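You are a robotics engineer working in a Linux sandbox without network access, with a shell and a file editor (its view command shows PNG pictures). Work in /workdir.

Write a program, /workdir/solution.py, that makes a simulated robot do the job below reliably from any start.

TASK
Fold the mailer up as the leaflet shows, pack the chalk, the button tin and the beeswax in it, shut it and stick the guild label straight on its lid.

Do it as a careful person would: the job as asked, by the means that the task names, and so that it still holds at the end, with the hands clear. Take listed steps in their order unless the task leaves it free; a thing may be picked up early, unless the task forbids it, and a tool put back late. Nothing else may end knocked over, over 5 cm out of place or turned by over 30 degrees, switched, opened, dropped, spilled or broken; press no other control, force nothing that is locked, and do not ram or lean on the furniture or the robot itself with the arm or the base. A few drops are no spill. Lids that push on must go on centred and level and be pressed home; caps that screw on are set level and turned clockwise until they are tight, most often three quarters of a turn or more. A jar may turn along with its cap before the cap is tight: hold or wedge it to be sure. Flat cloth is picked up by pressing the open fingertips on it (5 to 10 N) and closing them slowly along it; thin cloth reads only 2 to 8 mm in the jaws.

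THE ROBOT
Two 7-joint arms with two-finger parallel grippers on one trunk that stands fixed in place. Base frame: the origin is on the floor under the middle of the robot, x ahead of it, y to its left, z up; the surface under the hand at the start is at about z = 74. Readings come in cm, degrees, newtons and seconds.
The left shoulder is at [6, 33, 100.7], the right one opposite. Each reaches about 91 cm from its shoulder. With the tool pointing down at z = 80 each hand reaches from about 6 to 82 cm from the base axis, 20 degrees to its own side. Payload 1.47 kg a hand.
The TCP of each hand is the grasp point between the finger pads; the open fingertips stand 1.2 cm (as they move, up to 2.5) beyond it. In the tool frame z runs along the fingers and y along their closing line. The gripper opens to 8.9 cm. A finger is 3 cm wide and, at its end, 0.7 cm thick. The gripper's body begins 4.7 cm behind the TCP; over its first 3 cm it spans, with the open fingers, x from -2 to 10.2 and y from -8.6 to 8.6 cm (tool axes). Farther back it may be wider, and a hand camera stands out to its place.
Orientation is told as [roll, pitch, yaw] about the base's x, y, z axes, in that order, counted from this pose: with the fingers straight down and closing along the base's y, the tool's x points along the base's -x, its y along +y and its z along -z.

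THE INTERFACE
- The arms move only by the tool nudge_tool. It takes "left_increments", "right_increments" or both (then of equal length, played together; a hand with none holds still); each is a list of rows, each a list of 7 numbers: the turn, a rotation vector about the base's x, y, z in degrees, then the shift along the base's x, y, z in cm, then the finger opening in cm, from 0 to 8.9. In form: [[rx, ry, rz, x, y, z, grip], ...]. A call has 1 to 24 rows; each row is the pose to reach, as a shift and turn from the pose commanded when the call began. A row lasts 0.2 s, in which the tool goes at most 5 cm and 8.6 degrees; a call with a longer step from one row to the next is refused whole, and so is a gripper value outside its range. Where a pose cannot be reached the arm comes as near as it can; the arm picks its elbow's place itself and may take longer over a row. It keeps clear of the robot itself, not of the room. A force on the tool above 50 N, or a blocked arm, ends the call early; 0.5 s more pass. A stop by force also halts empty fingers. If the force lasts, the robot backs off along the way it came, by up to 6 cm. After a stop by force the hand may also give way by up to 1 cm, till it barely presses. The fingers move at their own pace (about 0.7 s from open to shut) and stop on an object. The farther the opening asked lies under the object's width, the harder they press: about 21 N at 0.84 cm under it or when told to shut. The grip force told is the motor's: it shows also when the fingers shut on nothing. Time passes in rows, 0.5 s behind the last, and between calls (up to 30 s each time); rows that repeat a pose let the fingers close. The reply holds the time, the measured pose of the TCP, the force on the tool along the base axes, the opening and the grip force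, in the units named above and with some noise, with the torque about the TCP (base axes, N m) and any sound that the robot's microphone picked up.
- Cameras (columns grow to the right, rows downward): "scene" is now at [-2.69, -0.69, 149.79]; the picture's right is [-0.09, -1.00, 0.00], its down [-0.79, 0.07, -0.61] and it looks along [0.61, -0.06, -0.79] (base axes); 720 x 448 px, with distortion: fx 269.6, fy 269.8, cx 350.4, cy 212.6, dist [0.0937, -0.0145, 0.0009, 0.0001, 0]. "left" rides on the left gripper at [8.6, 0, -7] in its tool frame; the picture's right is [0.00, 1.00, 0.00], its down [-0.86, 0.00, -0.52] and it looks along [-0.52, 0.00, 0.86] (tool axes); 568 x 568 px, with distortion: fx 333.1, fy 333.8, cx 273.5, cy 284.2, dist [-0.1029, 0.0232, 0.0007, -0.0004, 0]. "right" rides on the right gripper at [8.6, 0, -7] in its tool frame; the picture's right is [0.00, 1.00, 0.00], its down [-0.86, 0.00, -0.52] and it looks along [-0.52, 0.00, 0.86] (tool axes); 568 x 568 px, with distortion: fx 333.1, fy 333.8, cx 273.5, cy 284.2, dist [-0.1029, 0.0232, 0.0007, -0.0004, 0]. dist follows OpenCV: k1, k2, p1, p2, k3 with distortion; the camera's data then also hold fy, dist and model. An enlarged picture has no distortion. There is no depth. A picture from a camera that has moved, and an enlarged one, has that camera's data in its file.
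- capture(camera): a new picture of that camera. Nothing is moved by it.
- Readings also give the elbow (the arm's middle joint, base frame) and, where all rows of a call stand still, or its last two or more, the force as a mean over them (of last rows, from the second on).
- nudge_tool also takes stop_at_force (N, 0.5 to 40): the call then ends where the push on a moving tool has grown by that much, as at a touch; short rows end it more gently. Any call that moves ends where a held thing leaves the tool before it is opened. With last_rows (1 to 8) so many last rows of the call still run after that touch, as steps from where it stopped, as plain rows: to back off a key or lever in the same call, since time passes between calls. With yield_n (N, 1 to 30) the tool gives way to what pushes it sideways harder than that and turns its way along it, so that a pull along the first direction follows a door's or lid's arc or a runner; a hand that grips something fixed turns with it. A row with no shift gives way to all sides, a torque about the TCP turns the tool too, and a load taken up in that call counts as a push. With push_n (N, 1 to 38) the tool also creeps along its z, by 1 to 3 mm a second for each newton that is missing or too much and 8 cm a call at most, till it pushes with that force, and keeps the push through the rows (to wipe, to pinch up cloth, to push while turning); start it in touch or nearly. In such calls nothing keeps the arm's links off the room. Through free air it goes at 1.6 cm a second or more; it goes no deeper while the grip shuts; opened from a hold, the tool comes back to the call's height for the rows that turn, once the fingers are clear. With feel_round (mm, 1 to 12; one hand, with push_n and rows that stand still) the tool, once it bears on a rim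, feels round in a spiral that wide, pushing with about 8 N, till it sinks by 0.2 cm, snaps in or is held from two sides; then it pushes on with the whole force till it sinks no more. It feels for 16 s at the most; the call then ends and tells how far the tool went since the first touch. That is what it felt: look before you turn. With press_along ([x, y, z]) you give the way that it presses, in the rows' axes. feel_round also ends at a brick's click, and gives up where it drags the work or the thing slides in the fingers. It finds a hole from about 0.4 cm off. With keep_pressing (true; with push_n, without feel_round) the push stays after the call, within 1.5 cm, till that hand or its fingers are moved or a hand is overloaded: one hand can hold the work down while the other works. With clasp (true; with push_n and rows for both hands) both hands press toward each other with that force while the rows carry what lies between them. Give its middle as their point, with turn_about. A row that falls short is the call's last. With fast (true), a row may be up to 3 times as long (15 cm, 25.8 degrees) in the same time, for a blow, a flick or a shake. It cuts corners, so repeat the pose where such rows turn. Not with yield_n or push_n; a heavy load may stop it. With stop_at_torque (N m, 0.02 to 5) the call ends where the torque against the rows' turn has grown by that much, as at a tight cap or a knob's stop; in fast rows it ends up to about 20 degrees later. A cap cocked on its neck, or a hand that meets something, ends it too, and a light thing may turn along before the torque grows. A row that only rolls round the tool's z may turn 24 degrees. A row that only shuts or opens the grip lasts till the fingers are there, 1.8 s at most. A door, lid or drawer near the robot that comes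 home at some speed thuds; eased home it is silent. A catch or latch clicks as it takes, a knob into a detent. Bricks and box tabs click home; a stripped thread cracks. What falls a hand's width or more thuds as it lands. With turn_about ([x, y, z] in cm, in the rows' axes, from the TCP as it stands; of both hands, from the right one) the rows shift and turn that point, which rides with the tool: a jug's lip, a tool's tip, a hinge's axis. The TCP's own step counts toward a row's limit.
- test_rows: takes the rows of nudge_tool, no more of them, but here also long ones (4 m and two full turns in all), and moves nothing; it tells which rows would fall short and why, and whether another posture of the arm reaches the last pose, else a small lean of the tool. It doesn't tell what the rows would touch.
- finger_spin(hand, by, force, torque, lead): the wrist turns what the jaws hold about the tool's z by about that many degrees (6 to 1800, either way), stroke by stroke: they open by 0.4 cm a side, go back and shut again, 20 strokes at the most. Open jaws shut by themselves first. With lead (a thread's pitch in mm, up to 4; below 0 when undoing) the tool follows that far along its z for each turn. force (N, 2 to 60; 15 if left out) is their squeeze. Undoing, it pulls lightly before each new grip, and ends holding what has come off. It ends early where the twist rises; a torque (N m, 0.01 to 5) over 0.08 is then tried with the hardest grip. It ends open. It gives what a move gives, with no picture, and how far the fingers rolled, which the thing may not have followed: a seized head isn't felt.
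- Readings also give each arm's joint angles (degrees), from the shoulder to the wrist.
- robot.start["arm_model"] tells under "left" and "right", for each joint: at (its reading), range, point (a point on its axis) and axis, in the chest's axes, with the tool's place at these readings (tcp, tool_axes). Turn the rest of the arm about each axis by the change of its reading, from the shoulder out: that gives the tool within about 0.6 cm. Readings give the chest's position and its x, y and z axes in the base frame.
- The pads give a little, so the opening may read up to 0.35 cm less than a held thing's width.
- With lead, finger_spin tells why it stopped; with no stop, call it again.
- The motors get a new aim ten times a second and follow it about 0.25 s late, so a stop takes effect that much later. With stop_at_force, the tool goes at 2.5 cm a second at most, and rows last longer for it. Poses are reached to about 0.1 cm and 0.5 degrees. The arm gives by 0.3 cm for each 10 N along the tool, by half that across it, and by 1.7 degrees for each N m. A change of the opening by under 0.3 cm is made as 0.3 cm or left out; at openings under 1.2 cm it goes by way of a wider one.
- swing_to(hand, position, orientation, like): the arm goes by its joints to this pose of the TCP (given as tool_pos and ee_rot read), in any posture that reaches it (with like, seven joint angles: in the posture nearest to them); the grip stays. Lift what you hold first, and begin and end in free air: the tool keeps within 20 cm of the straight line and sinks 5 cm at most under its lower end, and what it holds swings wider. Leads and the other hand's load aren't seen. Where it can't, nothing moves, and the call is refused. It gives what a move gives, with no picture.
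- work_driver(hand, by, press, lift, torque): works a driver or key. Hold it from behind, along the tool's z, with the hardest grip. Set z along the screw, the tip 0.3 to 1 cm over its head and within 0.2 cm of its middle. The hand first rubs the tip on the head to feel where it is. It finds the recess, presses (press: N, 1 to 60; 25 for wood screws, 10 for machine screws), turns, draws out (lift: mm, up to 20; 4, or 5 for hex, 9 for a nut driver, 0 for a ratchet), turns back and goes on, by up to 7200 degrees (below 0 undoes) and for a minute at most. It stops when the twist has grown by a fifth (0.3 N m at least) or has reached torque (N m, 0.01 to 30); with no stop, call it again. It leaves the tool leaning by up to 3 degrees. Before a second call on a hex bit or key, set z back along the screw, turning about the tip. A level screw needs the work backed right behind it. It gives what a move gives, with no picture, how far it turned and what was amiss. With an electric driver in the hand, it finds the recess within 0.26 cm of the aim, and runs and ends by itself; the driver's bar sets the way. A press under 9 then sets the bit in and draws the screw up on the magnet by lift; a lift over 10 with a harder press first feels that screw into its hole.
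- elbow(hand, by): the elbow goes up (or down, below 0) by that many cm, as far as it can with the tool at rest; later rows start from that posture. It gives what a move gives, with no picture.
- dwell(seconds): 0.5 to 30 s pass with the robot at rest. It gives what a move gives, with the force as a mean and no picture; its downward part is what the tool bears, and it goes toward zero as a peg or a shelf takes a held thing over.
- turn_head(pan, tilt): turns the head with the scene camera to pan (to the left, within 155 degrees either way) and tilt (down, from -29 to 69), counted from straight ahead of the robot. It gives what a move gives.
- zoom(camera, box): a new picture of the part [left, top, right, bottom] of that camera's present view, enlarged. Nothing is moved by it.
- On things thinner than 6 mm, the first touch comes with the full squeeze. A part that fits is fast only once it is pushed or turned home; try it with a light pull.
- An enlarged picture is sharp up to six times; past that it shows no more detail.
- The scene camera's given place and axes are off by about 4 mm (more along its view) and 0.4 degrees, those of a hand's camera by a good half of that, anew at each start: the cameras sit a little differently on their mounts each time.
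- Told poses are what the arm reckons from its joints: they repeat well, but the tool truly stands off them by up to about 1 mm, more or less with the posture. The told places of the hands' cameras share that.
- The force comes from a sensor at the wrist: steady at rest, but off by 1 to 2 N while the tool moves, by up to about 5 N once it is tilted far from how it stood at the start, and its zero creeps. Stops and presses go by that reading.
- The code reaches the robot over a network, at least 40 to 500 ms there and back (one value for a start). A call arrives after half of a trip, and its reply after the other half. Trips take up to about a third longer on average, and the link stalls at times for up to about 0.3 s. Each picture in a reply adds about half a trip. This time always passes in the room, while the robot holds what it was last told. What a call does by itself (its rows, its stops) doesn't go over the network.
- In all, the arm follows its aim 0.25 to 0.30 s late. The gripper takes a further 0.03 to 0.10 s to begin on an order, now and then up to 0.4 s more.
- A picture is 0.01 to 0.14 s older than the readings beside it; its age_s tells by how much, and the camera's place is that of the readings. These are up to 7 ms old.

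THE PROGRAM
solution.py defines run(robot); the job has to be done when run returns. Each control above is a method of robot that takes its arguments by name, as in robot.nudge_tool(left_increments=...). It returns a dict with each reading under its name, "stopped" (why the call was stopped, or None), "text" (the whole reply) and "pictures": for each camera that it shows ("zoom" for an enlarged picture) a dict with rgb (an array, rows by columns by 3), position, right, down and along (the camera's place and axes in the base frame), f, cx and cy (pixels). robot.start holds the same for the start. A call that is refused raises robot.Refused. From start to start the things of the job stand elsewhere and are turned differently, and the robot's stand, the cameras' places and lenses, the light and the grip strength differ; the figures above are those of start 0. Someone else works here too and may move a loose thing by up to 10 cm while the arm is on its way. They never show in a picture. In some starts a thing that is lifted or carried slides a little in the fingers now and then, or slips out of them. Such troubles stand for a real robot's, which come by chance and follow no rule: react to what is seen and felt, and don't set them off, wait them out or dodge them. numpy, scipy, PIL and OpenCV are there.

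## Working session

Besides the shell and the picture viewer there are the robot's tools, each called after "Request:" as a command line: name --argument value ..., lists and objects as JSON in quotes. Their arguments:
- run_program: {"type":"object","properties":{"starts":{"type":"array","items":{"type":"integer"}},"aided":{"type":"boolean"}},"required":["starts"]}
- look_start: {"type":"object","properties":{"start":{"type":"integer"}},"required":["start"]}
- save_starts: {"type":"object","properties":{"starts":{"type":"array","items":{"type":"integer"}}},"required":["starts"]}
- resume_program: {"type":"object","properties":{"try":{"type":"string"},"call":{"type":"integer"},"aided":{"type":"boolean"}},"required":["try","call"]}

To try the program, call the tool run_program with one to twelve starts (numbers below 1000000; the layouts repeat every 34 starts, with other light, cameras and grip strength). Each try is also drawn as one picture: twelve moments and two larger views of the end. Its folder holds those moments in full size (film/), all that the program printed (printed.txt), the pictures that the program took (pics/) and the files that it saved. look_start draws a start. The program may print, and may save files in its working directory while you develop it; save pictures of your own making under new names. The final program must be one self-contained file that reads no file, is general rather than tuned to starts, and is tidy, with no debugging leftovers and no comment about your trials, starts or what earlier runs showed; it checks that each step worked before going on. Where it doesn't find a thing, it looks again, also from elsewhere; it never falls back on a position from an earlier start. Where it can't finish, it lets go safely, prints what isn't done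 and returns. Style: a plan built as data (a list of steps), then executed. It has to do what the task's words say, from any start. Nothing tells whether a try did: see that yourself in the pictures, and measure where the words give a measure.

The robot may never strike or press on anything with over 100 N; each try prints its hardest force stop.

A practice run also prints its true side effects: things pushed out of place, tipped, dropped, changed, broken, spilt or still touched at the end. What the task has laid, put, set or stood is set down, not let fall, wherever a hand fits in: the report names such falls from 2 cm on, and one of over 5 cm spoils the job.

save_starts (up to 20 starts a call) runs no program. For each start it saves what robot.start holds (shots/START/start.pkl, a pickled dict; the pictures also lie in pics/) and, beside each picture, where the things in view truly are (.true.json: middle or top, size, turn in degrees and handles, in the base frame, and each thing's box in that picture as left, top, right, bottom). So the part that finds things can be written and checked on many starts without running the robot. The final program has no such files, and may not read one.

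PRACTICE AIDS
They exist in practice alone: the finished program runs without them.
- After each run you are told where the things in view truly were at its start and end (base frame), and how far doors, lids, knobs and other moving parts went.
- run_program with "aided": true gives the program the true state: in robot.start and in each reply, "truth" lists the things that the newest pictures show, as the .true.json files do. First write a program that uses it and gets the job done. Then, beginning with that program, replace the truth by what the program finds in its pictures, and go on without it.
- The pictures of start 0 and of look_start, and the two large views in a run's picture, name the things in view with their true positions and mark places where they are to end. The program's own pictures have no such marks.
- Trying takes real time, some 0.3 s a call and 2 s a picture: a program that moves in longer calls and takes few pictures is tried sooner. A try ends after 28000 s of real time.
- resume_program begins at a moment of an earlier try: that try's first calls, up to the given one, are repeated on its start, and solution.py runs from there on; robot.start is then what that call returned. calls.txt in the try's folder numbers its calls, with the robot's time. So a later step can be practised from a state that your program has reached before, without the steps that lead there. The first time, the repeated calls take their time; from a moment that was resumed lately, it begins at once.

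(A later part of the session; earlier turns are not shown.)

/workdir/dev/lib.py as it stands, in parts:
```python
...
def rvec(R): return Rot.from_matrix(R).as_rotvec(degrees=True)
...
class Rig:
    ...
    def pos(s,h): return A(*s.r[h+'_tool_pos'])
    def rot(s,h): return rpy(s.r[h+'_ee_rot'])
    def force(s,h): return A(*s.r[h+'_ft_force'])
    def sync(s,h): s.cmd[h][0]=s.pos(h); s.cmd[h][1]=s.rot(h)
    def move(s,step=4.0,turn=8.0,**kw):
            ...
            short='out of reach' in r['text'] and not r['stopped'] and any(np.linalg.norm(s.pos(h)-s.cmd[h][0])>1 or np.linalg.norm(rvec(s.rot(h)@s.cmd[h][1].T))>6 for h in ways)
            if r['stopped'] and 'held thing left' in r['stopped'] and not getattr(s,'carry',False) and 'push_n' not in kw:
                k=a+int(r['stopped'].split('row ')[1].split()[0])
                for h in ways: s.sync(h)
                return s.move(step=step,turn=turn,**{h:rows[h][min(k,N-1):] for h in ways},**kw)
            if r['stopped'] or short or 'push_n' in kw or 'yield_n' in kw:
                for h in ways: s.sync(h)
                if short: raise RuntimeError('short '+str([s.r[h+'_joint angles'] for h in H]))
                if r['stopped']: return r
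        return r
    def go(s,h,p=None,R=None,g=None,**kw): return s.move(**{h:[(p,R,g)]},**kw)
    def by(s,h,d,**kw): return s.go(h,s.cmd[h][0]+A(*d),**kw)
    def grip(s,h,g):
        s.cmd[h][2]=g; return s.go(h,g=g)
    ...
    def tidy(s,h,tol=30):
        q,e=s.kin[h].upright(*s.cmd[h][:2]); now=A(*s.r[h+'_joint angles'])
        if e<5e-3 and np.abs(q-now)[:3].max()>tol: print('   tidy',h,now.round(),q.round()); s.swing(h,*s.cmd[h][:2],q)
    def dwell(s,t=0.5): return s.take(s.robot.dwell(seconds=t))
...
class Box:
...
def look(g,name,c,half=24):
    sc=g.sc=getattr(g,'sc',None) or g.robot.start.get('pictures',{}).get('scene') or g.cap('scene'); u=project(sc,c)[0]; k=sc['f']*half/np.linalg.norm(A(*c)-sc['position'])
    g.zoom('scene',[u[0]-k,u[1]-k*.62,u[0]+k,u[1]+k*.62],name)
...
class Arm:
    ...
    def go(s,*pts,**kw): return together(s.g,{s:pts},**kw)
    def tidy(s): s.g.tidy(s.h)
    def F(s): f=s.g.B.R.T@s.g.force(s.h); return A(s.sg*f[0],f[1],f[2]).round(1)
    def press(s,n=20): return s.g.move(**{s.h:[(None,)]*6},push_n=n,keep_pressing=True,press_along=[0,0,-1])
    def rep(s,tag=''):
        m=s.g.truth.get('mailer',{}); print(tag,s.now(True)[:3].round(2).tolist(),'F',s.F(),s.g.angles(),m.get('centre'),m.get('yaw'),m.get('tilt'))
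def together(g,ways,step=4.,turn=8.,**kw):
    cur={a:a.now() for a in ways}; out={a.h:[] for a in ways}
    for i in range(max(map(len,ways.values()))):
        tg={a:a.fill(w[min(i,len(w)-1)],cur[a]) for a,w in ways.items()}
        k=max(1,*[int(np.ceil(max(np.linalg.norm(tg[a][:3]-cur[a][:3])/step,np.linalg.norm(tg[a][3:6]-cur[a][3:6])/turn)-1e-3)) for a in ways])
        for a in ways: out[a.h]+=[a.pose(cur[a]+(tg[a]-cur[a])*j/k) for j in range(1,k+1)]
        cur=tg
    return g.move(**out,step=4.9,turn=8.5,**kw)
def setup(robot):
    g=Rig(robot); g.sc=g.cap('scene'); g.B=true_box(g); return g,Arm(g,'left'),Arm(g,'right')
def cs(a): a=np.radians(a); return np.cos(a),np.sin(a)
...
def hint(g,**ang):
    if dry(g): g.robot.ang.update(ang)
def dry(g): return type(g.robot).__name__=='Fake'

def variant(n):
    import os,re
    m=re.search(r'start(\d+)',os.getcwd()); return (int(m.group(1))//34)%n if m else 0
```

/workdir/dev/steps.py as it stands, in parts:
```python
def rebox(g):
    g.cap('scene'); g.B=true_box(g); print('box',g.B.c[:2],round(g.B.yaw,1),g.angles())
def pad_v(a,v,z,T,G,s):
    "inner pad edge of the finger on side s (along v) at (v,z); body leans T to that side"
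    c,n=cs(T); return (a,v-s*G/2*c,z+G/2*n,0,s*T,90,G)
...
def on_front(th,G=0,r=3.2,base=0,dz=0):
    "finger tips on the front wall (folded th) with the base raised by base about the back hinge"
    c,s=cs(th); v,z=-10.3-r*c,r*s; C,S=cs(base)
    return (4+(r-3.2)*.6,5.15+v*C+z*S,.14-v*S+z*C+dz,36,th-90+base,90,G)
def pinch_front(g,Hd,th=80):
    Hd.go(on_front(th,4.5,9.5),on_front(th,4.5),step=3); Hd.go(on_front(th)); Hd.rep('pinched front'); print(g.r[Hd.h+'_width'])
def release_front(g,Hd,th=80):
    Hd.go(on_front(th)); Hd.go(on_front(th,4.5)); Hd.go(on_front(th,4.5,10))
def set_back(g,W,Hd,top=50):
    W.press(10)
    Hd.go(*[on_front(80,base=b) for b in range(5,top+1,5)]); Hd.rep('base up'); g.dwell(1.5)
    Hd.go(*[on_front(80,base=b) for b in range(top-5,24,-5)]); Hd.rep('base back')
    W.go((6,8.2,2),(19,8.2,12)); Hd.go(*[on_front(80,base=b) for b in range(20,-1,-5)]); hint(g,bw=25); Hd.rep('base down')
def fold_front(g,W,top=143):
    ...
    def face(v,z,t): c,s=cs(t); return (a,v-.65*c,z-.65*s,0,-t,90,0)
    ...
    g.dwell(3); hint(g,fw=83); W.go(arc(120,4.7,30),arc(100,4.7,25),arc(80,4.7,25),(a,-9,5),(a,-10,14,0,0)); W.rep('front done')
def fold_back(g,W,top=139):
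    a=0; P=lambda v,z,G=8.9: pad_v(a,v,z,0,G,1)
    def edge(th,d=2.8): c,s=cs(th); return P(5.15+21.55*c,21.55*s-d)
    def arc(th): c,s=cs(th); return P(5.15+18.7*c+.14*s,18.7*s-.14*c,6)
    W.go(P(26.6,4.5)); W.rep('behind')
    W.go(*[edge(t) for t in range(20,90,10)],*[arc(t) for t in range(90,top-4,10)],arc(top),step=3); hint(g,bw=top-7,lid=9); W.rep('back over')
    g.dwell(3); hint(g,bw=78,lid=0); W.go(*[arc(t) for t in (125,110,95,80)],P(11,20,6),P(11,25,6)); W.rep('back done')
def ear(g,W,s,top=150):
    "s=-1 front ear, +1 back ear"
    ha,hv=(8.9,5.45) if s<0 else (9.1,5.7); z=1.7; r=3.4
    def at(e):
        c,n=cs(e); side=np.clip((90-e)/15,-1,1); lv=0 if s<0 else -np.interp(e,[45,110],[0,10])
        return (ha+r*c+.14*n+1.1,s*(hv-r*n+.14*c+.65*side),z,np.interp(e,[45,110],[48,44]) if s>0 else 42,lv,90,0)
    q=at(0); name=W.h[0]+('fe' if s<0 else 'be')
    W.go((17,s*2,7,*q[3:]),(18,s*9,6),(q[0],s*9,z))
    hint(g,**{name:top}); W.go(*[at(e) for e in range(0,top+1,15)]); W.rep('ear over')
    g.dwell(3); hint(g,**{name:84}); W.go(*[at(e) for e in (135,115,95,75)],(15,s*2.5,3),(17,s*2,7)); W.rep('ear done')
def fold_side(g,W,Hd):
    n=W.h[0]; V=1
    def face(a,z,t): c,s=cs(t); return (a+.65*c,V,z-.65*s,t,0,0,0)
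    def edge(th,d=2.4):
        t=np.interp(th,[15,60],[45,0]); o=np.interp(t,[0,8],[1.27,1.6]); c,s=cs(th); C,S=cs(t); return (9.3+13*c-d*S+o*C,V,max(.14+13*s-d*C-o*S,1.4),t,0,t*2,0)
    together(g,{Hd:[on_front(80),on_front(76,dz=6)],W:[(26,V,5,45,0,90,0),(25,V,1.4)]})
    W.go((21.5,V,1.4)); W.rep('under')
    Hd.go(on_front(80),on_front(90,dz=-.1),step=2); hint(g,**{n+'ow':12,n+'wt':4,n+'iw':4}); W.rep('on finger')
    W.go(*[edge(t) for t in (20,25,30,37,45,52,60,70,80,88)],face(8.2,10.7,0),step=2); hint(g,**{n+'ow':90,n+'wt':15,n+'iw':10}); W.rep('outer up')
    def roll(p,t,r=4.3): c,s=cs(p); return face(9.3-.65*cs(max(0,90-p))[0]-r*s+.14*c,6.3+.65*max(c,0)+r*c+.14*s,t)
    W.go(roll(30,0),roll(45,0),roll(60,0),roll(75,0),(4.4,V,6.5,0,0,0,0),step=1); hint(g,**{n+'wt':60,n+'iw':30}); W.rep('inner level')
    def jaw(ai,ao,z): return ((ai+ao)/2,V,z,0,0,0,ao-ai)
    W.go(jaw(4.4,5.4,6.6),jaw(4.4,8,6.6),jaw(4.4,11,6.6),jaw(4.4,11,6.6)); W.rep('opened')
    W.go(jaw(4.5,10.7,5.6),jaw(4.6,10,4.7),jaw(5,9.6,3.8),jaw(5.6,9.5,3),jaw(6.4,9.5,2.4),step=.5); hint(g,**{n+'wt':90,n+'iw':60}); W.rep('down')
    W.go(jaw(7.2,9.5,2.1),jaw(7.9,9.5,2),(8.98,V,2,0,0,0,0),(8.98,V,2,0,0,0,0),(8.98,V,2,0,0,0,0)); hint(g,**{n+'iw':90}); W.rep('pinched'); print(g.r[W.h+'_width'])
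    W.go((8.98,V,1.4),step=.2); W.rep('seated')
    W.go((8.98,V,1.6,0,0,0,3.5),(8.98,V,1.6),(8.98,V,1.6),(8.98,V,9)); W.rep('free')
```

View /tmp/s.png

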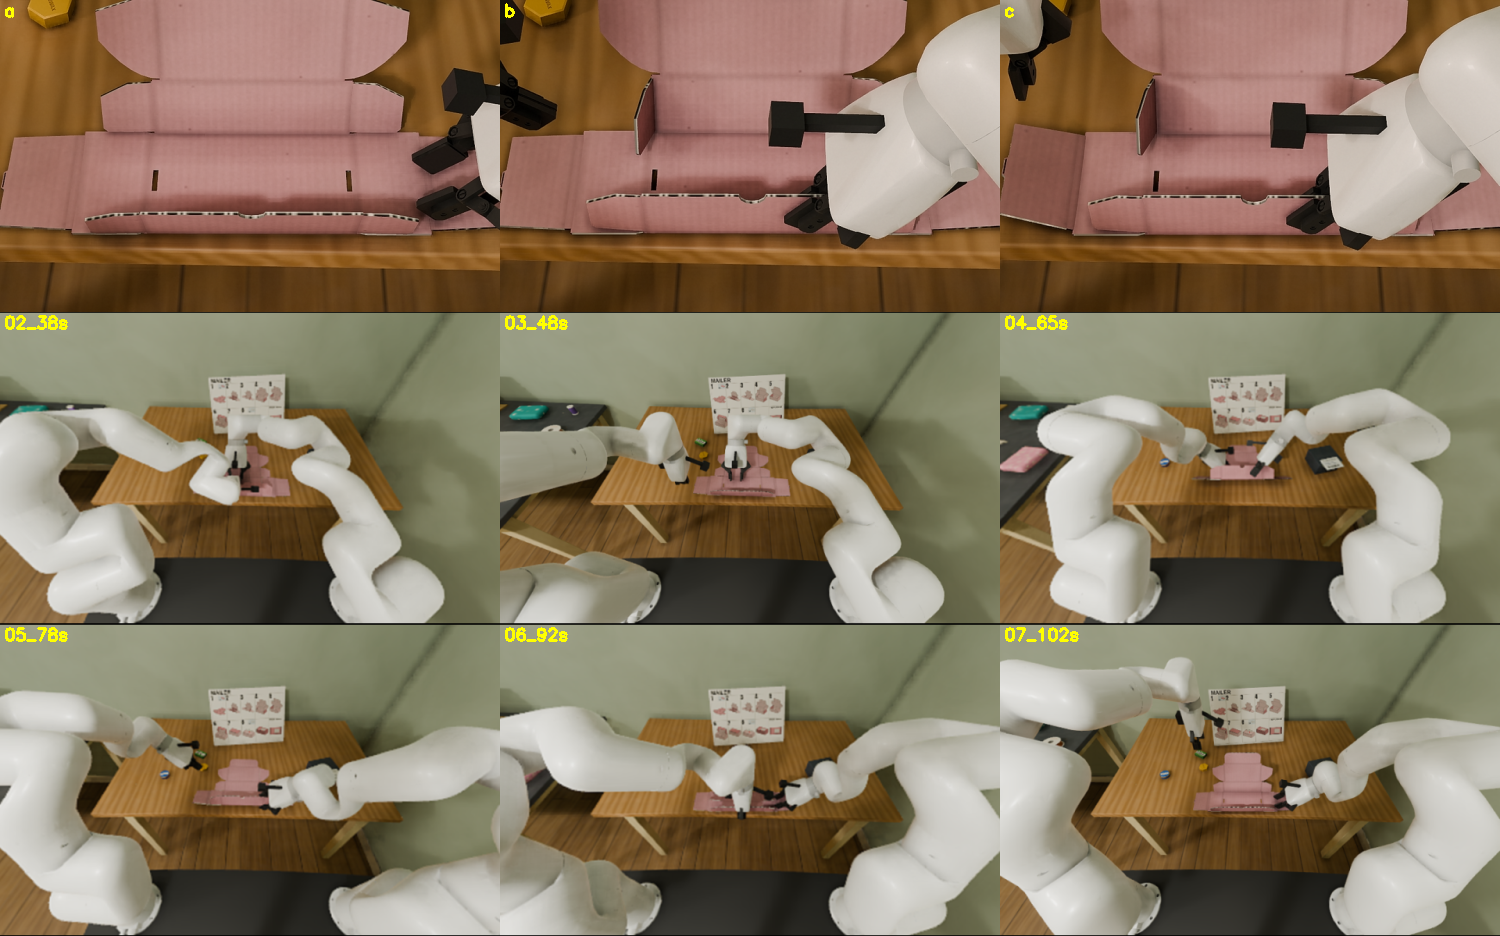

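```bash
cd /workdir
python3 - <<'E'
s=open('dev/lib.py').read()
s=s.replace("""                if r['stopped']: return r
""","""                if r['stopped']: return r
            else:
                for h in ways:
                    if np.linalg.norm(s.force(h))<3 and (np.linalg.norm(s.pos(h)-s.cmd[h][0])>.18 or np.linalg.norm(rvec(s.rot(h)@s.cmd[h][1].T))>.8): s.sync(h)
""")
s=s.replace("""    def tidy(s): s.g.tidy(s.h)""","""    def tidy(s): s.g.tidy(s.h)
    def unpress(s,up=2.5): s.g.by(s.h,(0,0,up))""")
open('dev/lib.py','w').write(s)
s=open('dev/steps.py').read()
s=s.replace("W.go((6,8.2,2),(19,8.2,12));","W.unpress(1.5); W.go((19,8.2,12));")
a=s.index('def fold_back'); b=s.index('def ear')
s=s[:a]+'''def fold_back(g,W,top=155):
    a=2
    def edge(th,d=2.8): c,s=cs(th); return pad_v(a,5.15+21.55*c,21.55*s-d,0,np.interp(th,[30,70],[8.9,0]),1)
    def arc(th,r,t): c,s=cs(th); C,S=cs(t); return (a,5.15+r*c+.14*s+.65*C,.14+r*s-.14*c-.65*S,0,t,90,0)
    W.go(pad_v(a,26.6,8,0,8.9,1),pad_v(a,26.6,3,0,8.9,1)); W.rep('behind')
    W.go(*[edge(t) for t in range(20,90,10)],arc(95,18.7,0),arc(105,18.7,5),arc(115,18.5,10),arc(120,16,15),arc(122,4.8,20),step=3); hint(g,bw=122); W.rep('back 122')
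    W.go(arc(132,4.6,20),arc(142,4.6,20),arc(top,4.6,20),step=1); hint(g,bw=145); W.rep('back over')
    g.dwell(3); hint(g,bw=125); W.go(arc(140,4.7,20),arc(125,4.8,20),arc(121,16,15),arc(115,18.5,10),arc(100,18.7,0),arc(80,18.7,0),(a,11,25)); hint(g,bw=82); W.rep('back done')
'''+s[b:]
s=s.replace("z=1.7; r=3.4","z=2.1; r=3.3")
s=s.replace("on_front(76,dz=6)","on_front(62,dz=6)")
open('dev/steps.py','w').write(s)
E
cat > dev/e11.py <<'E'
def run(robot):
    g,L,R=setup(robot); k=variant(2)
    if not dry(g):
        g.B=Box((52.87,1.6),-90.4)
        w=[(18,7.5,14,0,0,0,0)]; together(g,{L:w,R:w}); L.tidy(); R.tidy(); w=[(18,7.5,.5),(18,7.5,0)]; together(g,{L:w,R:w})
        w=[(18,-.3,0),(18,.2,0),(18,.2,12)]; together(g,{L:w,R:w},step=1.2); rebox(g)
    together(g,{R:[(7,2,8,0,35,0,4),(-3,1.4,1)],L:[(12,-13,10,0,-7,90,0),(8,-13,8)]})
    R.press(26); fold_front(g,L,(143,158)[k]); L.go((22,-8,14)); rebox(g); R.unpress()
    together(g,{R:[(4,2,12,10,10,30),(10,-4,13,30,-10,90,4.5)],L:[(20,2,14,20,0,90,0),(14,8.2,10,35,0)]}); R.tidy(); L.tidy()
    pinch_front(g,R); L.go((5,8.2,1.6,40)); set_back(g,L,R); release_front(g,R); rebox(g)
    together(g,{R:[(14.8,-1.5,10,45,0,90,4),(14.8,-1.5,1.8)],L:[(18,18,16,0,0,90,8.9),(8,24,14)]})
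    R.press(22); fold_back(g,L,(152,160)[k]); L.go((18,11,25)); rebox(g); look(g,'a',g.B(0,0,4),22); L.tidy(); R.unpress()
    together(g,{R:[(14,-3,12,30,-10,90,4.5)],L:[(22,0,18,30,0,90,0)]}); R.tidy(); pinch_front(g,R); R.go(on_front(90,dz=-.1)); hint(g,fw=90); rebox(g)
    ear(g,L,-1); ear(g,L,1); rebox(g); look(g,'b',g.B(0,0,4),22)
    L.go((24,0,10,45,0,90,0)); L.tidy(); fold_side(g,L,R); L.go((20,0,14)); rebox(g); look(g,'c',g.B(0,0,4),22)
E
dev/mk dev/steps.py dev/e11.py; dev/dry 46.6 1.8 -90 | grep '#\|tidy'
```

```text
ok
    #4 t=8 ltable(-0.6, 'link')
    #5 t=11 ltable(-0.6, 'link') lcard(0.6, 'link', 'fw')
    #6 t=15 hh(1.7, 'link', 'cam')
    #8 t=21 hh(1.5, 'link', 'cam') lcard(0.8, 'link', 'fw')
   tidy right [-83.  34. 103. 152. -23.  19. -54.] [  28.  -10.    0.  149.   52.   28. -109.]
   tidy left [  41.   20.  -38.  119.   58.   59. -123.] [   6.   16.    0.  120.   47.   51. -117.]
    #16 t=38 rcard(0.4, 'link', 'fw')
    #19 t=44 rcard(0.8, 'link', 'fw')
    #24 t=52 rcard(0.4, 'link', 'fw')
    #25 t=53 rcard(0.4, 'link', 'fw')
    #31 t=62 lcard(-0.4, 'palm', 'tuck')
    #32 t=67 lcard(0.9, 'link', 'tuck')
    #33 t=68 lcard(-0.1, 'link', 'lid')
    #42 t=82 rcard(0.4, 'link', 'fw')
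    #43 t=83 rcard(-0.0, 'link', 'fw')
    #46 t=89 lcard(0.3, 'link', 'fw')
    #48 t=95 lcard(0.6, 'link', 'lfe')
    #50 t=100 lcard(-0.5, 'link', 'llw')
    #52 t=105 lcard(-0.2, 'link', 'llw')
    #56 t=109 rcard(0.2, 'link', 'fw') rREACH(4.2,) rJOINT(7, 0)
    #58 t=112 rcard(-0.1, 'link', 'fw')
    #60 t=120 hh(1.3, 'body', 'cam') lcard(-0.6, 'link', 'liw')
    #61 t=121 hh(1.7, 'cam', 'palm') lcard(0.6, 'bbox', 'tuck')
    #62 t=124 lcard(-0.1, 'link', 'liw')
    #63 t=126 lcard(0.0, 'bbox', 'llw')
    #64 t=127 lcard(-0.1, 'bbox', 'llw')
    #65 t=129 lcard(-0.0, 'bbox', 'lid')
```

```bash
cd /workdir; python3 - <<'E'
s=open('dev/steps.py').read()
s=s.replace("on_front(62,dz=6)","on_front(72,dz=6.5)").replace("z=2.1; r=3.3","z=2.1 if s<0 else 1.85; r=3.3").replace("n=W.h[0]; V=1","n=W.h[0]; V=-.5")
s=s.replace("def face(a,z,t): c,s=cs(t); return (a+.65*c,V,z-.65*s,t,0,0,0)","def face(a,z,t): c,s=cs(t); return (a+.65*c,.8,z-.65*s,t,0,0,0)").replace("(4.4,V,6.5,0,0,0,0)","(4.4,.8,6.5,0,0,0,0)")
s=s.replace("return ((ai+ao)/2,V,z,0,0,0,ao-ai)","return ((ai+ao)/2,np.interp(ai+ao,[10,15],[.8,V]),z,0,0,0,ao-ai)")
open('dev/steps.py','w').write(s)
E
dev/mk dev/steps.py dev/e11.py; dev/dry 46.6 1.8 -90 | grep '#\|tidy' | tail -9
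```

```text
ok
    #50 t=100 lcard(-0.4, 'palm', 'llw')
    #52 t=105 lcard(-0.0, 'link', 'llw')
    #56 t=109 rcard(0.2, 'link', 'fw')
    #58 t=112 rcard(0.2, 'link', 'fw')
    #60 t=120 hh(1.2, 'body', 'cam') lcard(-0.6, 'link', 'liw')
    #61 t=121 hh(1.5, 'palm', 'cam') lcard(0.9, 'bbox', 'tuck')
    #62 t=124 lcard(-0.1, 'link', 'liw')
    #63 t=126 lcard(0.4, 'link', 'lwt')
    #64 t=127 lcard(0.3, 'link', 'lwt')
```

Request:
run_program --starts '[2,36]' --aided true

```text
start 2: the program crashed; ended at 155 s after 64 calls; force stops 5, the hardest at 61 N; side effects: swap box flap is still touched; swap box left back ear is still touched; swap box back is still touched; picture: runs/027_start2/film.png
truly, at the start (base frame, cm): mailer middle [52.9, 1.6, 74.1], turned -90.0 degrees; chalk middle [74.9, 25.7, 74.8], turned -118.0 degrees; mailer inside top [53.3, 1.6, 74.3], turned -90.0 degrees; button tin middle [59.6, 41.2, 74.8], turned 105.0 degrees; beeswax middle [65.1, 22.5, 74.8], turned -157.0 degrees; guild label middle [55.4, -39.6, 81.6], turned -74.0 degrees; mailer right inner wall middle [52.7, -17.5, 74.1], turned to -0.0 degrees (shut 90.0, open 0.0); mailer right wall top middle [52.7, -14.2, 74.1], turned to -0.0 degrees (shut 90.0, open 0.0); mailer right outer wall middle [52.8, -10.8, 74.1], turned to -0.0 degrees (shut 90.0, open 0.0); mailer right back ear middle [60.8, -9.7, 74.1], turned to 0.0 degrees (shut 90.0, open 0.0); label feeder middle [60.5, -38.1, 77.7], turned -74.0 degrees; mailer right front ear middle [44.7, -9.6, 74.1], turned to -0.0 degrees (shut 90.0, open 0.0); mailer left inner wall middle [53.0, 20.7, 74.1], turned to -0.0 degrees (shut 90.0, open 0.0); mailer right lid wing middle [69.0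, -9.0, 74.1], turned to 0.0 degrees (shut 90.0, open 0.0); mailer left wall top middle [53.0, 17.4, 74.1], turned to -0.0 degrees (shut 90.0, open 0.0); mailer left outer wall middle [53.0, 14.0, 74.1], turned to -0.0 degrees (shut 90.0, open 0.0)
truly, at the end (base frame, cm): mailer middle [55.6, 22.2, 84.7], turned 119.0 degrees; chalk middle [74.9, 25.7, 74.8], turned -118.0 degrees; mailer inside top [55.4, 21.9, 84.8], turned 119.0 degrees; button tin middle [58.0, 39.3, 76.2], turned 57.0 degrees; beeswax middle [67.4, 30.6, 74.8], turned -157.0 degrees; mailer left back ear middle [51.6, 12.8, 76.4], turned to -58.6 degrees (shut 90.0, open 0.0); mailer tuck flap middle [59.7, 15.9, 87.9], turned to -135.0 degrees (shut 90.0, open 0.0); mailer lid middle [56.2, 15.9, 87.2], turned to 114.3 degrees (shut 90.0, open 0.0); mailer left lid wing middle [57.5, 13.5, 77.4], turned to 34.4 degrees (shut 90.0, open 0.0); mailer back wall middle [51.6, 16.3, 86.1], turned to 58.5 degrees (shut 90.0, open 0.0); mailer left outer wall middle [55.6, 21.4, 75.3], turned to -97.4 degrees (shut 90.0, open 0.0); mailer left inner wall middle [56.0, 20.8, 74.4], turned to 12.2 degrees (shut 90.0, open 0.0); mailer front wall middle [62.2, 23.7, 85.5], turned to 70.3 degrees (shut 90.0, open 0.0); mailer left wall top middle [54.1, 23.5, 74.5], turned to 152.5 degrees (shut 90.0, open 0.0); mailer left front ear middle [65.2, 22.2, 76.1], turned to -69.5 degrees (shut 90.0, open 0.0); mailer right lid wing middle [54.2, 19.5, 96.8], turned to 1.4 degrees (shut 90.0, open 0.0)
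truly, parts that move: mailer right inner wall turns from 90 (shut) to 0 (open) degrees: -0 at the start, -0 to 8.5 on the way, 4.7 at the end; mailer right wall top turns from 90 (shut) to 0 (open) degrees: -0 at the start, -0.3 to 35.4 on the way, 11.3 at the end; mailer right outer wall turns from 90 (shut) to 0 (open) degrees: -0 at the start, -46 to 0.4 on the way, -24.5 at the end; mailer right back ear turns from 90 (shut) to 0 (open) degrees: 0 at the start, 0 to 0.1 on the way, 0.1 at the end; mailer right front ear turns from 90 (shut) to 0 (open) degrees: -0 at the start, -4.3 to -0 on the way, -0.9 at the end; mailer left inner wall turns from 90 (shut) to 0 (open) degrees: -0 at the start, -0 to 19 on the way, 12.2 at the end; mailer right lid wing turns from 90 (shut) to 0 (open) degrees: 0 at the start, -7.9 to 1.4 on the way, 1.4 at the end; mailer left wall top turns from 90 (shut) to 0 (open) degrees: -0 at the start, -0 to 158 on the way, 152.5 at the end
3, 89.2] 90.0 99
   >> stopped in row 3 (left hand): the force on the tool passed its limit at 50 
ear over [13.48, 6.83, 2.49] F [-0.4  0.9  1.3] bw=44 fw=66 lfe=-13 liw=4 llw=68 low=-39 lwt=140 lid=56 rlw=-1 tf=-33 [53.9, 21.8, 87.2] 92.0 106
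ear done [17.11, 1.88, 6.96] F [-0.1  0.1 -0.2] bw=43 lbe=-38 lfe=-27 liw=3 llw=45 low=-34 lwt=112 lid=55 rlw=-1 tf=-34 [48.8, 24.3, 90.0] 110.0 103
box [48.8 24.4] 109.5 bw=43 lbe=-38 lfe=-27 liw=3 llw=45 low=-34 lwt=112 lid=55 rlw=-1 tf=-34
   >> stopped in row 19 (left hand): the force on the tool passed its limit at 54
   >> stopped in row 8 (left hand): the force on the tool passed its limit at 60 
   >> stopped in row 4 (left hand): the force on the tool passed its limit at 54  left hand out of reach, approached as far as the arm can: row 3 (row 3: the arm would meet the other arm; short by 2.5 cm and 0.0 degrees)
under [15.08, -6.56, 9.39] F [-6.2 -7.   6.1] bw=55 fw=70 lbe=-71 liw=12 llw=27 low=-95 lwt=151 lid=118 rlw=1 tf=-128 [50.1, 14.2, 84.8] -179.0 68
   >>  right hand out of reach, approached as far as the arm can: row 6 (row 6: the arm would meet the other arm; short by 1.0 cm and 7.0 degrees) the left forearm leant on something, up to 6 N
Traceback (most recent call last):
  File "solution.py", line 298, in run
    L.go((24,0,10,45,0,90,0)); L.tidy(); fold_side(g,L,R); L.go((20,0,14)); rebox(g); look(g,'c',g.B(0,0,4),22)
                                         ~~~~~~~~~^^^^^^^
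  File "solution.py", line 274, in fold_side
    Hd.go(on_front(80),on_front(90,dz=-.1),step=2); hint(g,**{n+'ow':12,n+'wt':4,n+'iw':4}); W.rep('on finger')
    ~~~~~^^^^^^^^^^^^^^^^^^^^^^^^^^^^^^^^^^^^^^^^^
  File "solution.py", line 188, in go
    def go(s,*pts,**kw): return together(s.g,{s:pts},**kw)
                                ~~~~~~~~^^^^^^^^^^^^^^^^^^
  File "solution.py", line 202, in together
    return g.move(**out,step=4.9,turn=8.5,**kw)
           ~~~~~~^^^^^^^^^^^^^^^^^^^^^^^^^^^^^^
  File "solution.py", line 69, in move
    if short: raise RuntimeError('short '+str([s.r[h+'_joint angles'] for h in H]))
              ^^^^^^^^^^^^^^^^^^^^^^^^^^^^^^^^^^^^^^^^^^^^^^^^^^^^^^^^^^^^^^^^^^^^^
RuntimeError: short [[1.3, 64.5, 62.5, 60.8, -66.7, 109.3, -168.8], [49.5, 37.5, -4.9, 99.9, 18.4, 35.1, -131.6]]

start 36: the program crashed; ended at 123 s after 62 calls; force stops 5, the hardest at 61 N; side effects: swap box flap is still touched; picture: runs/027_start36/film.png
truly, at the start (base frame, cm): mailer middle [52.9, 1.6, 74.1], turned -90.0 degrees; chalk middle [74.9, 25.7, 74.8], turned -118.0 degrees; mailer inside top [53.3, 1.6, 74.3], turned -90.0 degrees; button tin middle [59.6, 41.2, 74.8], turned 105.0 degrees; beeswax middle [65.1, 22.5, 74.8], turned -157.0 degrees; guild label middle [55.4, -39.6, 81.6], turned -74.0 degrees; mailer right front ear middle [44.7, -9.6, 74.1], turned to -0.0 degrees (shut 90.0, open 0.0); mailer right outer wall middle [52.8, -10.8, 74.1], turned to -0.0 degrees (shut 90.0, open 0.0); mailer right wall top middle [52.7, -14.2, 74.1], turned to -0.0 degrees (shut 90.0, open 0.0); mailer right inner wall middle [52.7, -17.5, 74.1], turned to -0.0 degrees (shut 90.0, open 0.0); mailer front wall middle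 [44.7, 1.6, 74.1], turned to 0.0 degrees (shut 90.0, open 0.0); mailer right back ear middle [60.8, -9.7, 74.1], turned to 0.0 degrees (shut 90.0, open 0.0); mailer left inner wall middle [53.0, 20.7, 74.1], turned to -0.0 degrees (shut 90.0, open 0.0); mailer left wall top middle [53.0, 17.4, 74.1], turned to -0.0 degrees (shut 90.0, open 0.0); mailer left front ear middle [44.9, 12.9, 74.1], turned to -0.0 degrees (shut 90.0, open 0.0); mailer back wall middle [61.1, 1.5, 74.1], turned to -0.0 degrees (shut 90.0, open 0.0)
truly, at the end (base frame, cm): mailer middle [36.1, 30.0, 83.1], turned -178.0 degrees; chalk middle [74.9, 25.7, 74.8], turned -118.0 degrees; mailer inside top [36.2, 29.6, 83.1], turned -178.0 degrees; button tin middle [60.7, 38.4, 76.3], turned 87.0 degrees; beeswax middle [65.1, 31.6, 74.8], turned -157.0 degrees; guild label middle [55.4, -39.6, 81.6], turned -74.0 degrees; mailer tuck flap middle [48.1, 12.3, 85.1], turned to -14.3 degrees (shut 90.0, open 0.0); mailer left lid wing middle [42.4, 14.7, 75.2], turned to -74.8 degrees (shut 90.0, open 0.0); mailer lid middle [41.9, 16.6, 84.1], turned to 43.3 degrees (shut 90.0, open 0.0); mailer right lid wing middle [40.1, 16.5, 94.3], turned to -1.0 degrees (shut 90.0, open 0.0); mailer back wall middle [36.7, 21.9, 83.2], turned to 20.3 degrees (shut 90.0, open 0.0); mailer left back ear middle [40.4, 22.8, 74.3], turned to 79.8 degrees (shut 90.0, open 0.0); mailer right back ear middle [34.7, 22.0, 94.3], turned to 0.0 degrees (shut 90.0, open 0.0); mailer left outer wall middle [36.1, 30.1, 71.3], turned to -42.0 degrees (shut 90.0, open 0.0); mailer front wall middle [39.2, 35.9, 83.7], turned to 72.2 degrees (shut 90.0, open 0.0); mailer right outer wall middle [32.9, 30.0, 95.0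], turned to -20.1 degrees (shut 90.0, open 0.0)
truly, parts that move: mailer right front ear turns from 90 (shut) to 0 (open) degrees: -0 at the start, -49.1 to -0 on the way, -21.5 at the end; mailer right outer wall turns from 90 (shut) to 0 (open) degrees: -0 at the start, -45.6 to 0.3 on the way, -20.1 at the end; mailer right wall top turns from 90 (shut) to 0 (open) degrees: -0 at the start, -1.3 to 10.3 on the way, -1.3 at the end; mailer right inner wall turns from 90 (shut) to 0 (open) degrees: -0 at the start, -0 to 34.1 on the way, 9.6 at the end; mailer front wall turns from 90 (shut) to 0 (open) degrees: 0 at the start, 0 to 152.4 on the way, 72.2 at the end; mailer right back ear turns from 90 (shut) to 0 (open) degrees: 0 at the start, 0 to 0 on the way, 0 at the end; mailer left inner wall turns from 90 (shut) to 0 (open) degrees: -0 at the start, -3.5 to 1 on the way, -2.3 at the end; mailer left wall top turns from 90 (shut) to 0 (open) degrees: -0 at the start, -0 to 13.7 on the way, 8.1 at the end
the force on the tool passed its limit at 61 
ear over [14.67, -6.62, 4.32] F [0.3 0.7 0.9] bw=24 lbe=84 liw=1 llw=-86 low=41 lwt=14 lid=72 rlw=-1 tf=-8 [32.3, 25.5, 84.7] 80.0 99
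   >> stopped in row 6 (left hand): the force on the tool passed its limit at 50 
ear done [9.31, -2.14, 3.87] F [ 0.5 -2.2  5.2] bw=25 fw=85 lbe=87 liw=1 llw=-86 low=37 lwt=14 lid=69 rlw=-1 tf=13 [32.8, 24.1, 84.3] 72.0 100
   >> stopped in row 7 (left hand): the force on the tool passed its limit at 53 
ear over [8.18, 3.05, 2.68] F [ 7.1 -5.8 16.2] bw=31 lbe=83 lfe=-68 liw=-4 llw=-72 low=-77 lwt=5 lid=65 rlw=-1 tf=-8 [41.0, 18.2, 83.8] 124.0 104
ear done [17.21, 1.84, 7.16] F [-0.3 -0.4 -0.6] bw=31 lbe=47 lfe=-68 liw=-2 llw=-47 low=-46 lwt=8 lid=57 rlw=-1 tf=-7 [41.0, 26.2, 89.9] 107.0 105
box [41.  26.3] 107.5 bw=31 lbe=47 liw=-2 llw=-47 low=-46 lwt=8 lid=57 rlw=-1 tf=-7
   >> stopped in row 20 (left hand): the force on the tool passed its limit at 52 left hand out of reach, approached as far as the arm can: row 19 (row 19: the arm would meet the other arm; short by 0.6 cm and 2.0 degrees)
   >> stopped in row 6 (left hand): the arm was blocked (hand on the other arm); 
   >>  left hand out of reach, approached as far as the arm can: row 2 (row 2: the arm would meet the other arm; short by 2.8 cm and 0.0 degrees)
Traceback (most recent call last):
  File "solution.py", line 298, in run
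    L.go((24,0,10,45,0,90,0)); L.tidy(); fold_side(g,L,R); L.go((20,0,14)); rebox(g); look(g,'c',g.B(0,0,4),22)
                                         ~~~~~~~~~^^^^^^^
  File "solution.py", line 273, in fold_side
    W.go((21.5,V,1.4)); W.rep('under')
    ~~~~^^^^^^^^^^^^^^
  File "solution.py", line 188, in go
    def go(s,*pts,**kw): return together(s.g,{s:pts},**kw)
                                ~~~~~~~~^^^^^^^^^^^^^^^^^^
  File "solution.py", line 202, in together
    return g.move(**out,step=4.9,turn=8.5,**kw)
           ~~~~~~^^^^^^^^^^^^^^^^^^^^^^^^^^^^^^
  File "solution.py", line 69, in move
    if short: raise RuntimeError('short '+str([s.r[h+'_joint angles'] for h in H]))
              ^^^^^^^^^^^^^^^^^^^^^^^^^^^^^^^^^^^^^^^^^^^^^^^^^^^^^^^^^^^^^^^^^^^^^
RuntimeError: short [[5.7, 36.5, 32.7, 94.3, -28.0, 79.8, -173.4], [44.3, 29.3, -5.7, 117.5, 68.8, 27.9, -130.8]]
```

```bash
cd /workdir; for s in 027_start2 027_start36; do dev/pr $s 190 | head -26; done
```

```text
   tidy left [ 144.  -37. -117.   98.  -36.   67. -144.] [  14.   21.    0.  101.    0.   59. -167.]
   tidy right [ -38.   48.   75.   96.  -48.   75. -133.] [  17.   22.    0.   99.    0.   59. -163.]
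box [46.5  1.7] -90.6 
front 30 [4.04, -10.57, 0.39] F [-0.  -2.4 -3.8] bw=1 fw=26 [46.6, 1.8, 74.2] -91.0 1
front over [3.82, -2.31, 2.89] F [-0.4 -4.6  5.9] fw=136 lfe=-2 rfe=-2 [46.7, 1.8, 74.1] -91.0 0
front done [3.97, -10.04, 13.99] F [-0.   0.  -0.1] fw=78 lfe=-1 [46.7, 1.9, 74.1] -91.0 0
box [46.7  1.9] -90.6 fw=78 lfe=-1
   >> stopped in row 1 (right hand): the held thing left the tool; the commanded 
   tidy left [-66.  64.  82. 120. -40.  47. -57.] [   6.   16.    0.  120.   47.   51. -117.]
pinched front [3.95, -5.68, 3.3] F [ 0.  -0.2 -0.1] fw=80 rfe=-1 [46.7, 1.8, 74.2] -91.0 0
0.28
base up [4.13, 0.46, 10.42] F [ 2.1 -1.8 -1.5] bw=45 fw=83 lbe=1 lfe=-1 llw=1 low=1 lid=2 rfe=-1 [48.6, 1.7, 78.2] -90.0 47
base back [3.93, -3.23, 7.6] F [-0.7  2.2 -1.1] bw=25 fw=80 lbe=1 llw=1 low=1 lid=1 rfe=-1 [47.4, 1.8, 76.4] -91.0 25
base down [4.05, -5.72, 3.27] F [ 0.1 -0.2  0. ] bw=18 fw=80 lbe=1 llw=1 rfe=-1 [46.7, 1.8, 74.2] -91.0 0
box [46.6  1.5] -90.0 fw=75 lbe=1 lfe=-1 low=0 rfe=-1
behind [1.97, 22.25, 3.15] F [-0.   0.   0.3] bw=13 llw=1 lid=-1 rfe=-1 [46.3, 1.5, 74.2] -90.0 0
back 122 [1.49, 2.53, 4.25] F [ -3.2 -10.    4.4] bw=69 fw=75 lid=138 rfe=-1 riw=0 rlw=-2 tf=-140 [49.3, 1.3, 74.1] -96.0 0
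back over [1.54, 2.12, 3.53] F [-2.1 -1.1 17.4] bw=75 fw=75 lid=139 rfe=-1 riw=0 rlw=-8 tf=-140 [49.3, 1.3, 74.1] -96.0 0
back done [1.27, 10.24, 23.88] F [-10.6  -4.  -15. ] fw=75 llw=-1 lid=9 rfe=-1 riw=8 rlw=-1 row=-46 rwt=35 tf=9 [47.7, 0.4, 78.7] -90.0 6
box [53.1 12.6] -89.5 bw=52 lbe=1 llw=-1 lid=35 rfe=-1 riw=5 rlw=-1 row=-24 rwt=11 tf=-14
pinched front [4.05, -5.73, 3.35] F [-0.1  0.3 -0.3] bw=41 fw=75 lfe=-1 llw=-1 low=3 lid=118 rfe=-1 rlw=-1 rwt=11 tf=-34 [48.6, 25.9, 86.5] -90.0 52
0.0
box [48.6 25.9] -90.5 bw=41 fw=75 lfe=-1 llw=-1 low=3 lid=118 rfe=-1 rlw=-1 rwt=11 tf=-34
   >> stopped in row 6 (left hand): the force on the tool passed its limit at 61 
ear over [7.21, -2.81, 2.51] F [3.1 1.1 6.3] bw=43 fw=66 lbe=-70 lfe=-12 liw=9 llw=80 low=-66 lwt=158 lid=64 tf=-34 [43.3, 15.5, 85.0] 94.0 101
ear done [16.83, -1.97, 7.05] F [-0.1  0.3 -0.5] bw=43 lbe=-38 lfe=-12 liw=3 llw=45 low=-34 lwt=119 lid=56 rlw=-1 tf=-26 [43.1, 24.3, 89.2] 90.0 99
   tidy left [ 145.  -35. -120.   99.  -33.   66. -145.] [  14.   21.    0.  101.   -0.   59. -167.]
box [46.4  1.6] -90.5 
front 30 [4.06, -10.47, 0.39] F [ 0.3 -2.4 -3.4] bw=1 fw=28 [46.5, 1.8, 74.2] -91.0 1
front over [3.88, -1.82, 2.39] F [  4.2 -13.7  22.6] fw=146 lfe=-21 rfe=-21 [46.6, 1.8, 74.1] -91.0 0
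front done [3.98, -9.95, 13.98] F [-0.3 -0.2  0. ] fw=85 lfe=-22 [46.6, 1.8, 74.1] -91.0 0
box [46.6  1.8] -90.6 fw=85 lfe=-22
   >> stopped in row 1 (right hand): the held thing left the tool; the commanded 
   tidy left [-66.  64.  82. 121. -39.  47. -58.] [   6.   16.    0.  120.   47.   51. -117.]
pinched front [3.96, -5.73, 3.29] F [-0.6  0.7  1.6] fw=80 rfe=-22 [46.5, 1.8, 74.2] -90.0 0
0.28
base up [4.07, 0.47, 10.53] F [ 2.6 -1.1  1.3] bw=46 fw=82 lbe=0 lfe=-22 llw=1 low=0 lid=2 rfe=-22 [48.4, 1.7, 78.3] -90.0 48
base back [3.98, -3.26, 7.68] F [-0.1  2.1  0.9] bw=25 fw=79 lbe=0 llw=1 low=0 lid=1 rfe=-22 [47.2, 1.8, 76.4] -91.0 26
base down [3.96, -5.74, 3.27] F [-0.8  0.7  1.8] bw=18 fw=80 lbe=0 llw=1 rfe=-22 [46.5, 1.9, 74.2] -90.0 0
box [46.1  1.3] -90.0 fw=78 lbe=0 llw=1 rfe=-22
behind [2.0, 22.24, 3.09] F [-0.   0.   0.3] bw=13 llw=1 lid=-1 rfe=-22 [45.8, 1.3, 74.2] -90.0 0
back 122 [1.57, 2.56, 4.3] F [-3.  -9.7  4.4] bw=68 fw=78 llw=-3 lid=138 rfe=-22 riw=1 rlw=-2 tf=-138 [48.8, 1.3, 74.1] -96.0 0
back over [1.58, 2.14, 3.37] F [ 0.  -0.7 25.7] bw=76 fw=78 llw=-8 lid=139 rfe=-22 riw=1 rlw=-4 tf=-140 [48.8, 1.3, 74.1] -96.0 0
back done [1.26, 10.17, 23.8] F [-11.3  -4.4 -15.1] fw=78 llw=-1 lid=11 rfe=-22 riw=34 rlw=-1 row=-46 rwt=10 tf=9 [46.7, 0.5, 79.0] -89.0 5
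box [52.9 12.9] -89.5 bw=52 lbe=1 llw=-1 lid=34 rfe=-22 riw=10 rlw=-1 row=-23 rwt=-1 tf=-16
pinched front [4.0, -5.62, 3.33] F [-0.4  0.6  1.7] bw=34 fw=78 lfe=-18 llw=-1 lid=118 riw=10 rlw=-1 row=-23 rwt=-1 tf=-37 [48.3, 25.9, 85.8] -91.0 47
0.0
box [48.3 25.9] -91.5 bw=34 fw=78 lfe=-18 llw=-1 lid=118 riw=10 rlw=-1 row=-23 rwt=-1 tf=-37
   >> stopped in row 8 (left hand): the force on the tool passed its limit at 57 
   >> stopped in row 4 (left hand): the force on the tool passed its limit at 61 
ear over [14.67, -6.62, 4.32] F [0.3 0.7 0.9] bw=24 lbe=84 liw=1 llw=-86 low=41 lwt=14 lid=72 rlw=-1 tf=-8 [32.3, 25.5, 84.7] 80.0 99
   >> stopped in row 6 (left hand): the force on the tool passed its limit at 50 
```

```bash
cd /workdir; python3 - <<'E'
s=open('dev/steps.py').read()
a=s.index('def fold_back'); b=s.index('def ear')
s=s[:a]+'''def fold_back(g,W,top=155):
    a=2
    def edge(th,d=2.8): c,s=cs(th); return pad_v(a,5.15+21.55*c,21.55*s-d,0,8.9,1)
    def arc(th,r,t): c,s=cs(th); C,S=cs(t); return (a,5.15+r*c+.14*s+.65*C,.14+r*s-.14*c-.65*S,0,t,90,0)
    W.go(pad_v(a,26.6,8,0,8.9,1),pad_v(a,26.6,2.2,0,8.9,1)); W.rep('behind')
    W.go(*[edge(t) for t in range(18,110,10)],step=3); hint(g,bw=100); W.rep('back 100')
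    hint(g,bw=52); W.go(*[edge(t) for t in (95,80,65,52)],pad_v(a,21.5,17,0,8.9,1),pad_v(a,21.5,23,0,8.9,1),(a,22.5,22,0,0,90,0),(a,22.5,22),(a,22.5,13)); W.rep('behind again')
    W.go(*[(a,5.15+21.55*cs(t)[0]+1.27,21.55*cs(t)[1]-2.8) for t in (45,55,65,75,85)],arc(95,18.7,0),arc(105,18.7,5),arc(115,18.5,10),arc(120,16,15),arc(122,4.8,20),step=3); hint(g,bw=122); W.rep('back 122'); need(g,bw=110)
    W.go(arc(132,4.6,20),arc(142,4.6,20),arc(top,4.6,20),step=1); hint(g,bw=145); W.rep('back over')
    g.dwell(3); hint(g,bw=125); W.go(arc(140,4.7,20),arc(125,4.8,20),arc(121,16,15),arc(115,18.5,10),arc(100,18.7,0),arc(80,18.7,0),(a,11,25)); hint(g,bw=82); W.rep('back done')
'''+s[b:]
s=s.replace("W.rep('ear done')","W.rep('ear done'); need(g,**{name:60})").replace("W.rep('outer up')","W.rep('outer up'); need(g,**{n+'ow':60})")
open('dev/steps.py','w').write(s)
s=open('dev/lib.py').read()
s+='''
def need(g,**ang):
    have={(''.join(w[0] for w in k.split()[1:]) if len(k.split())>2 else k.split()[1]):t['now'] for k,t in g.truth.items() if 'now' in t}
    for k,v in ang.items():
        if have.get(k,999)<v: look(g,'fail',g.B(0,0,5),24); raise SystemExit(f'need {k}>={v}')
'''
s=s.replace("""                if short: raise""","""                if r['stopped'] and 'passed its limit' in r['stopped']: raise SystemExit('force stop')
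                if short: raise""")
open('dev/lib.py','w').write(s)
E
dev/mk dev/steps.py dev/e11.py; dev/dry 46.6 1.8 -90 | grep '#\|tidy' | sed -n 11,16p
```

```text
ok
    #31 t=62 lcard(-1.2, 'palm', 'tuck')
    #32 t=66 lcard(0.5, 'palm', 'tuck')
    #33 t=70 lREACH(0.8,)
    #34 t=75 lcard(0.1, 'link', 'tuck')
    #35 t=76 lcard(-0.1, 'link', 'lid')
    #44 t=91 rcard(0.4, 'link', 'fw')
```

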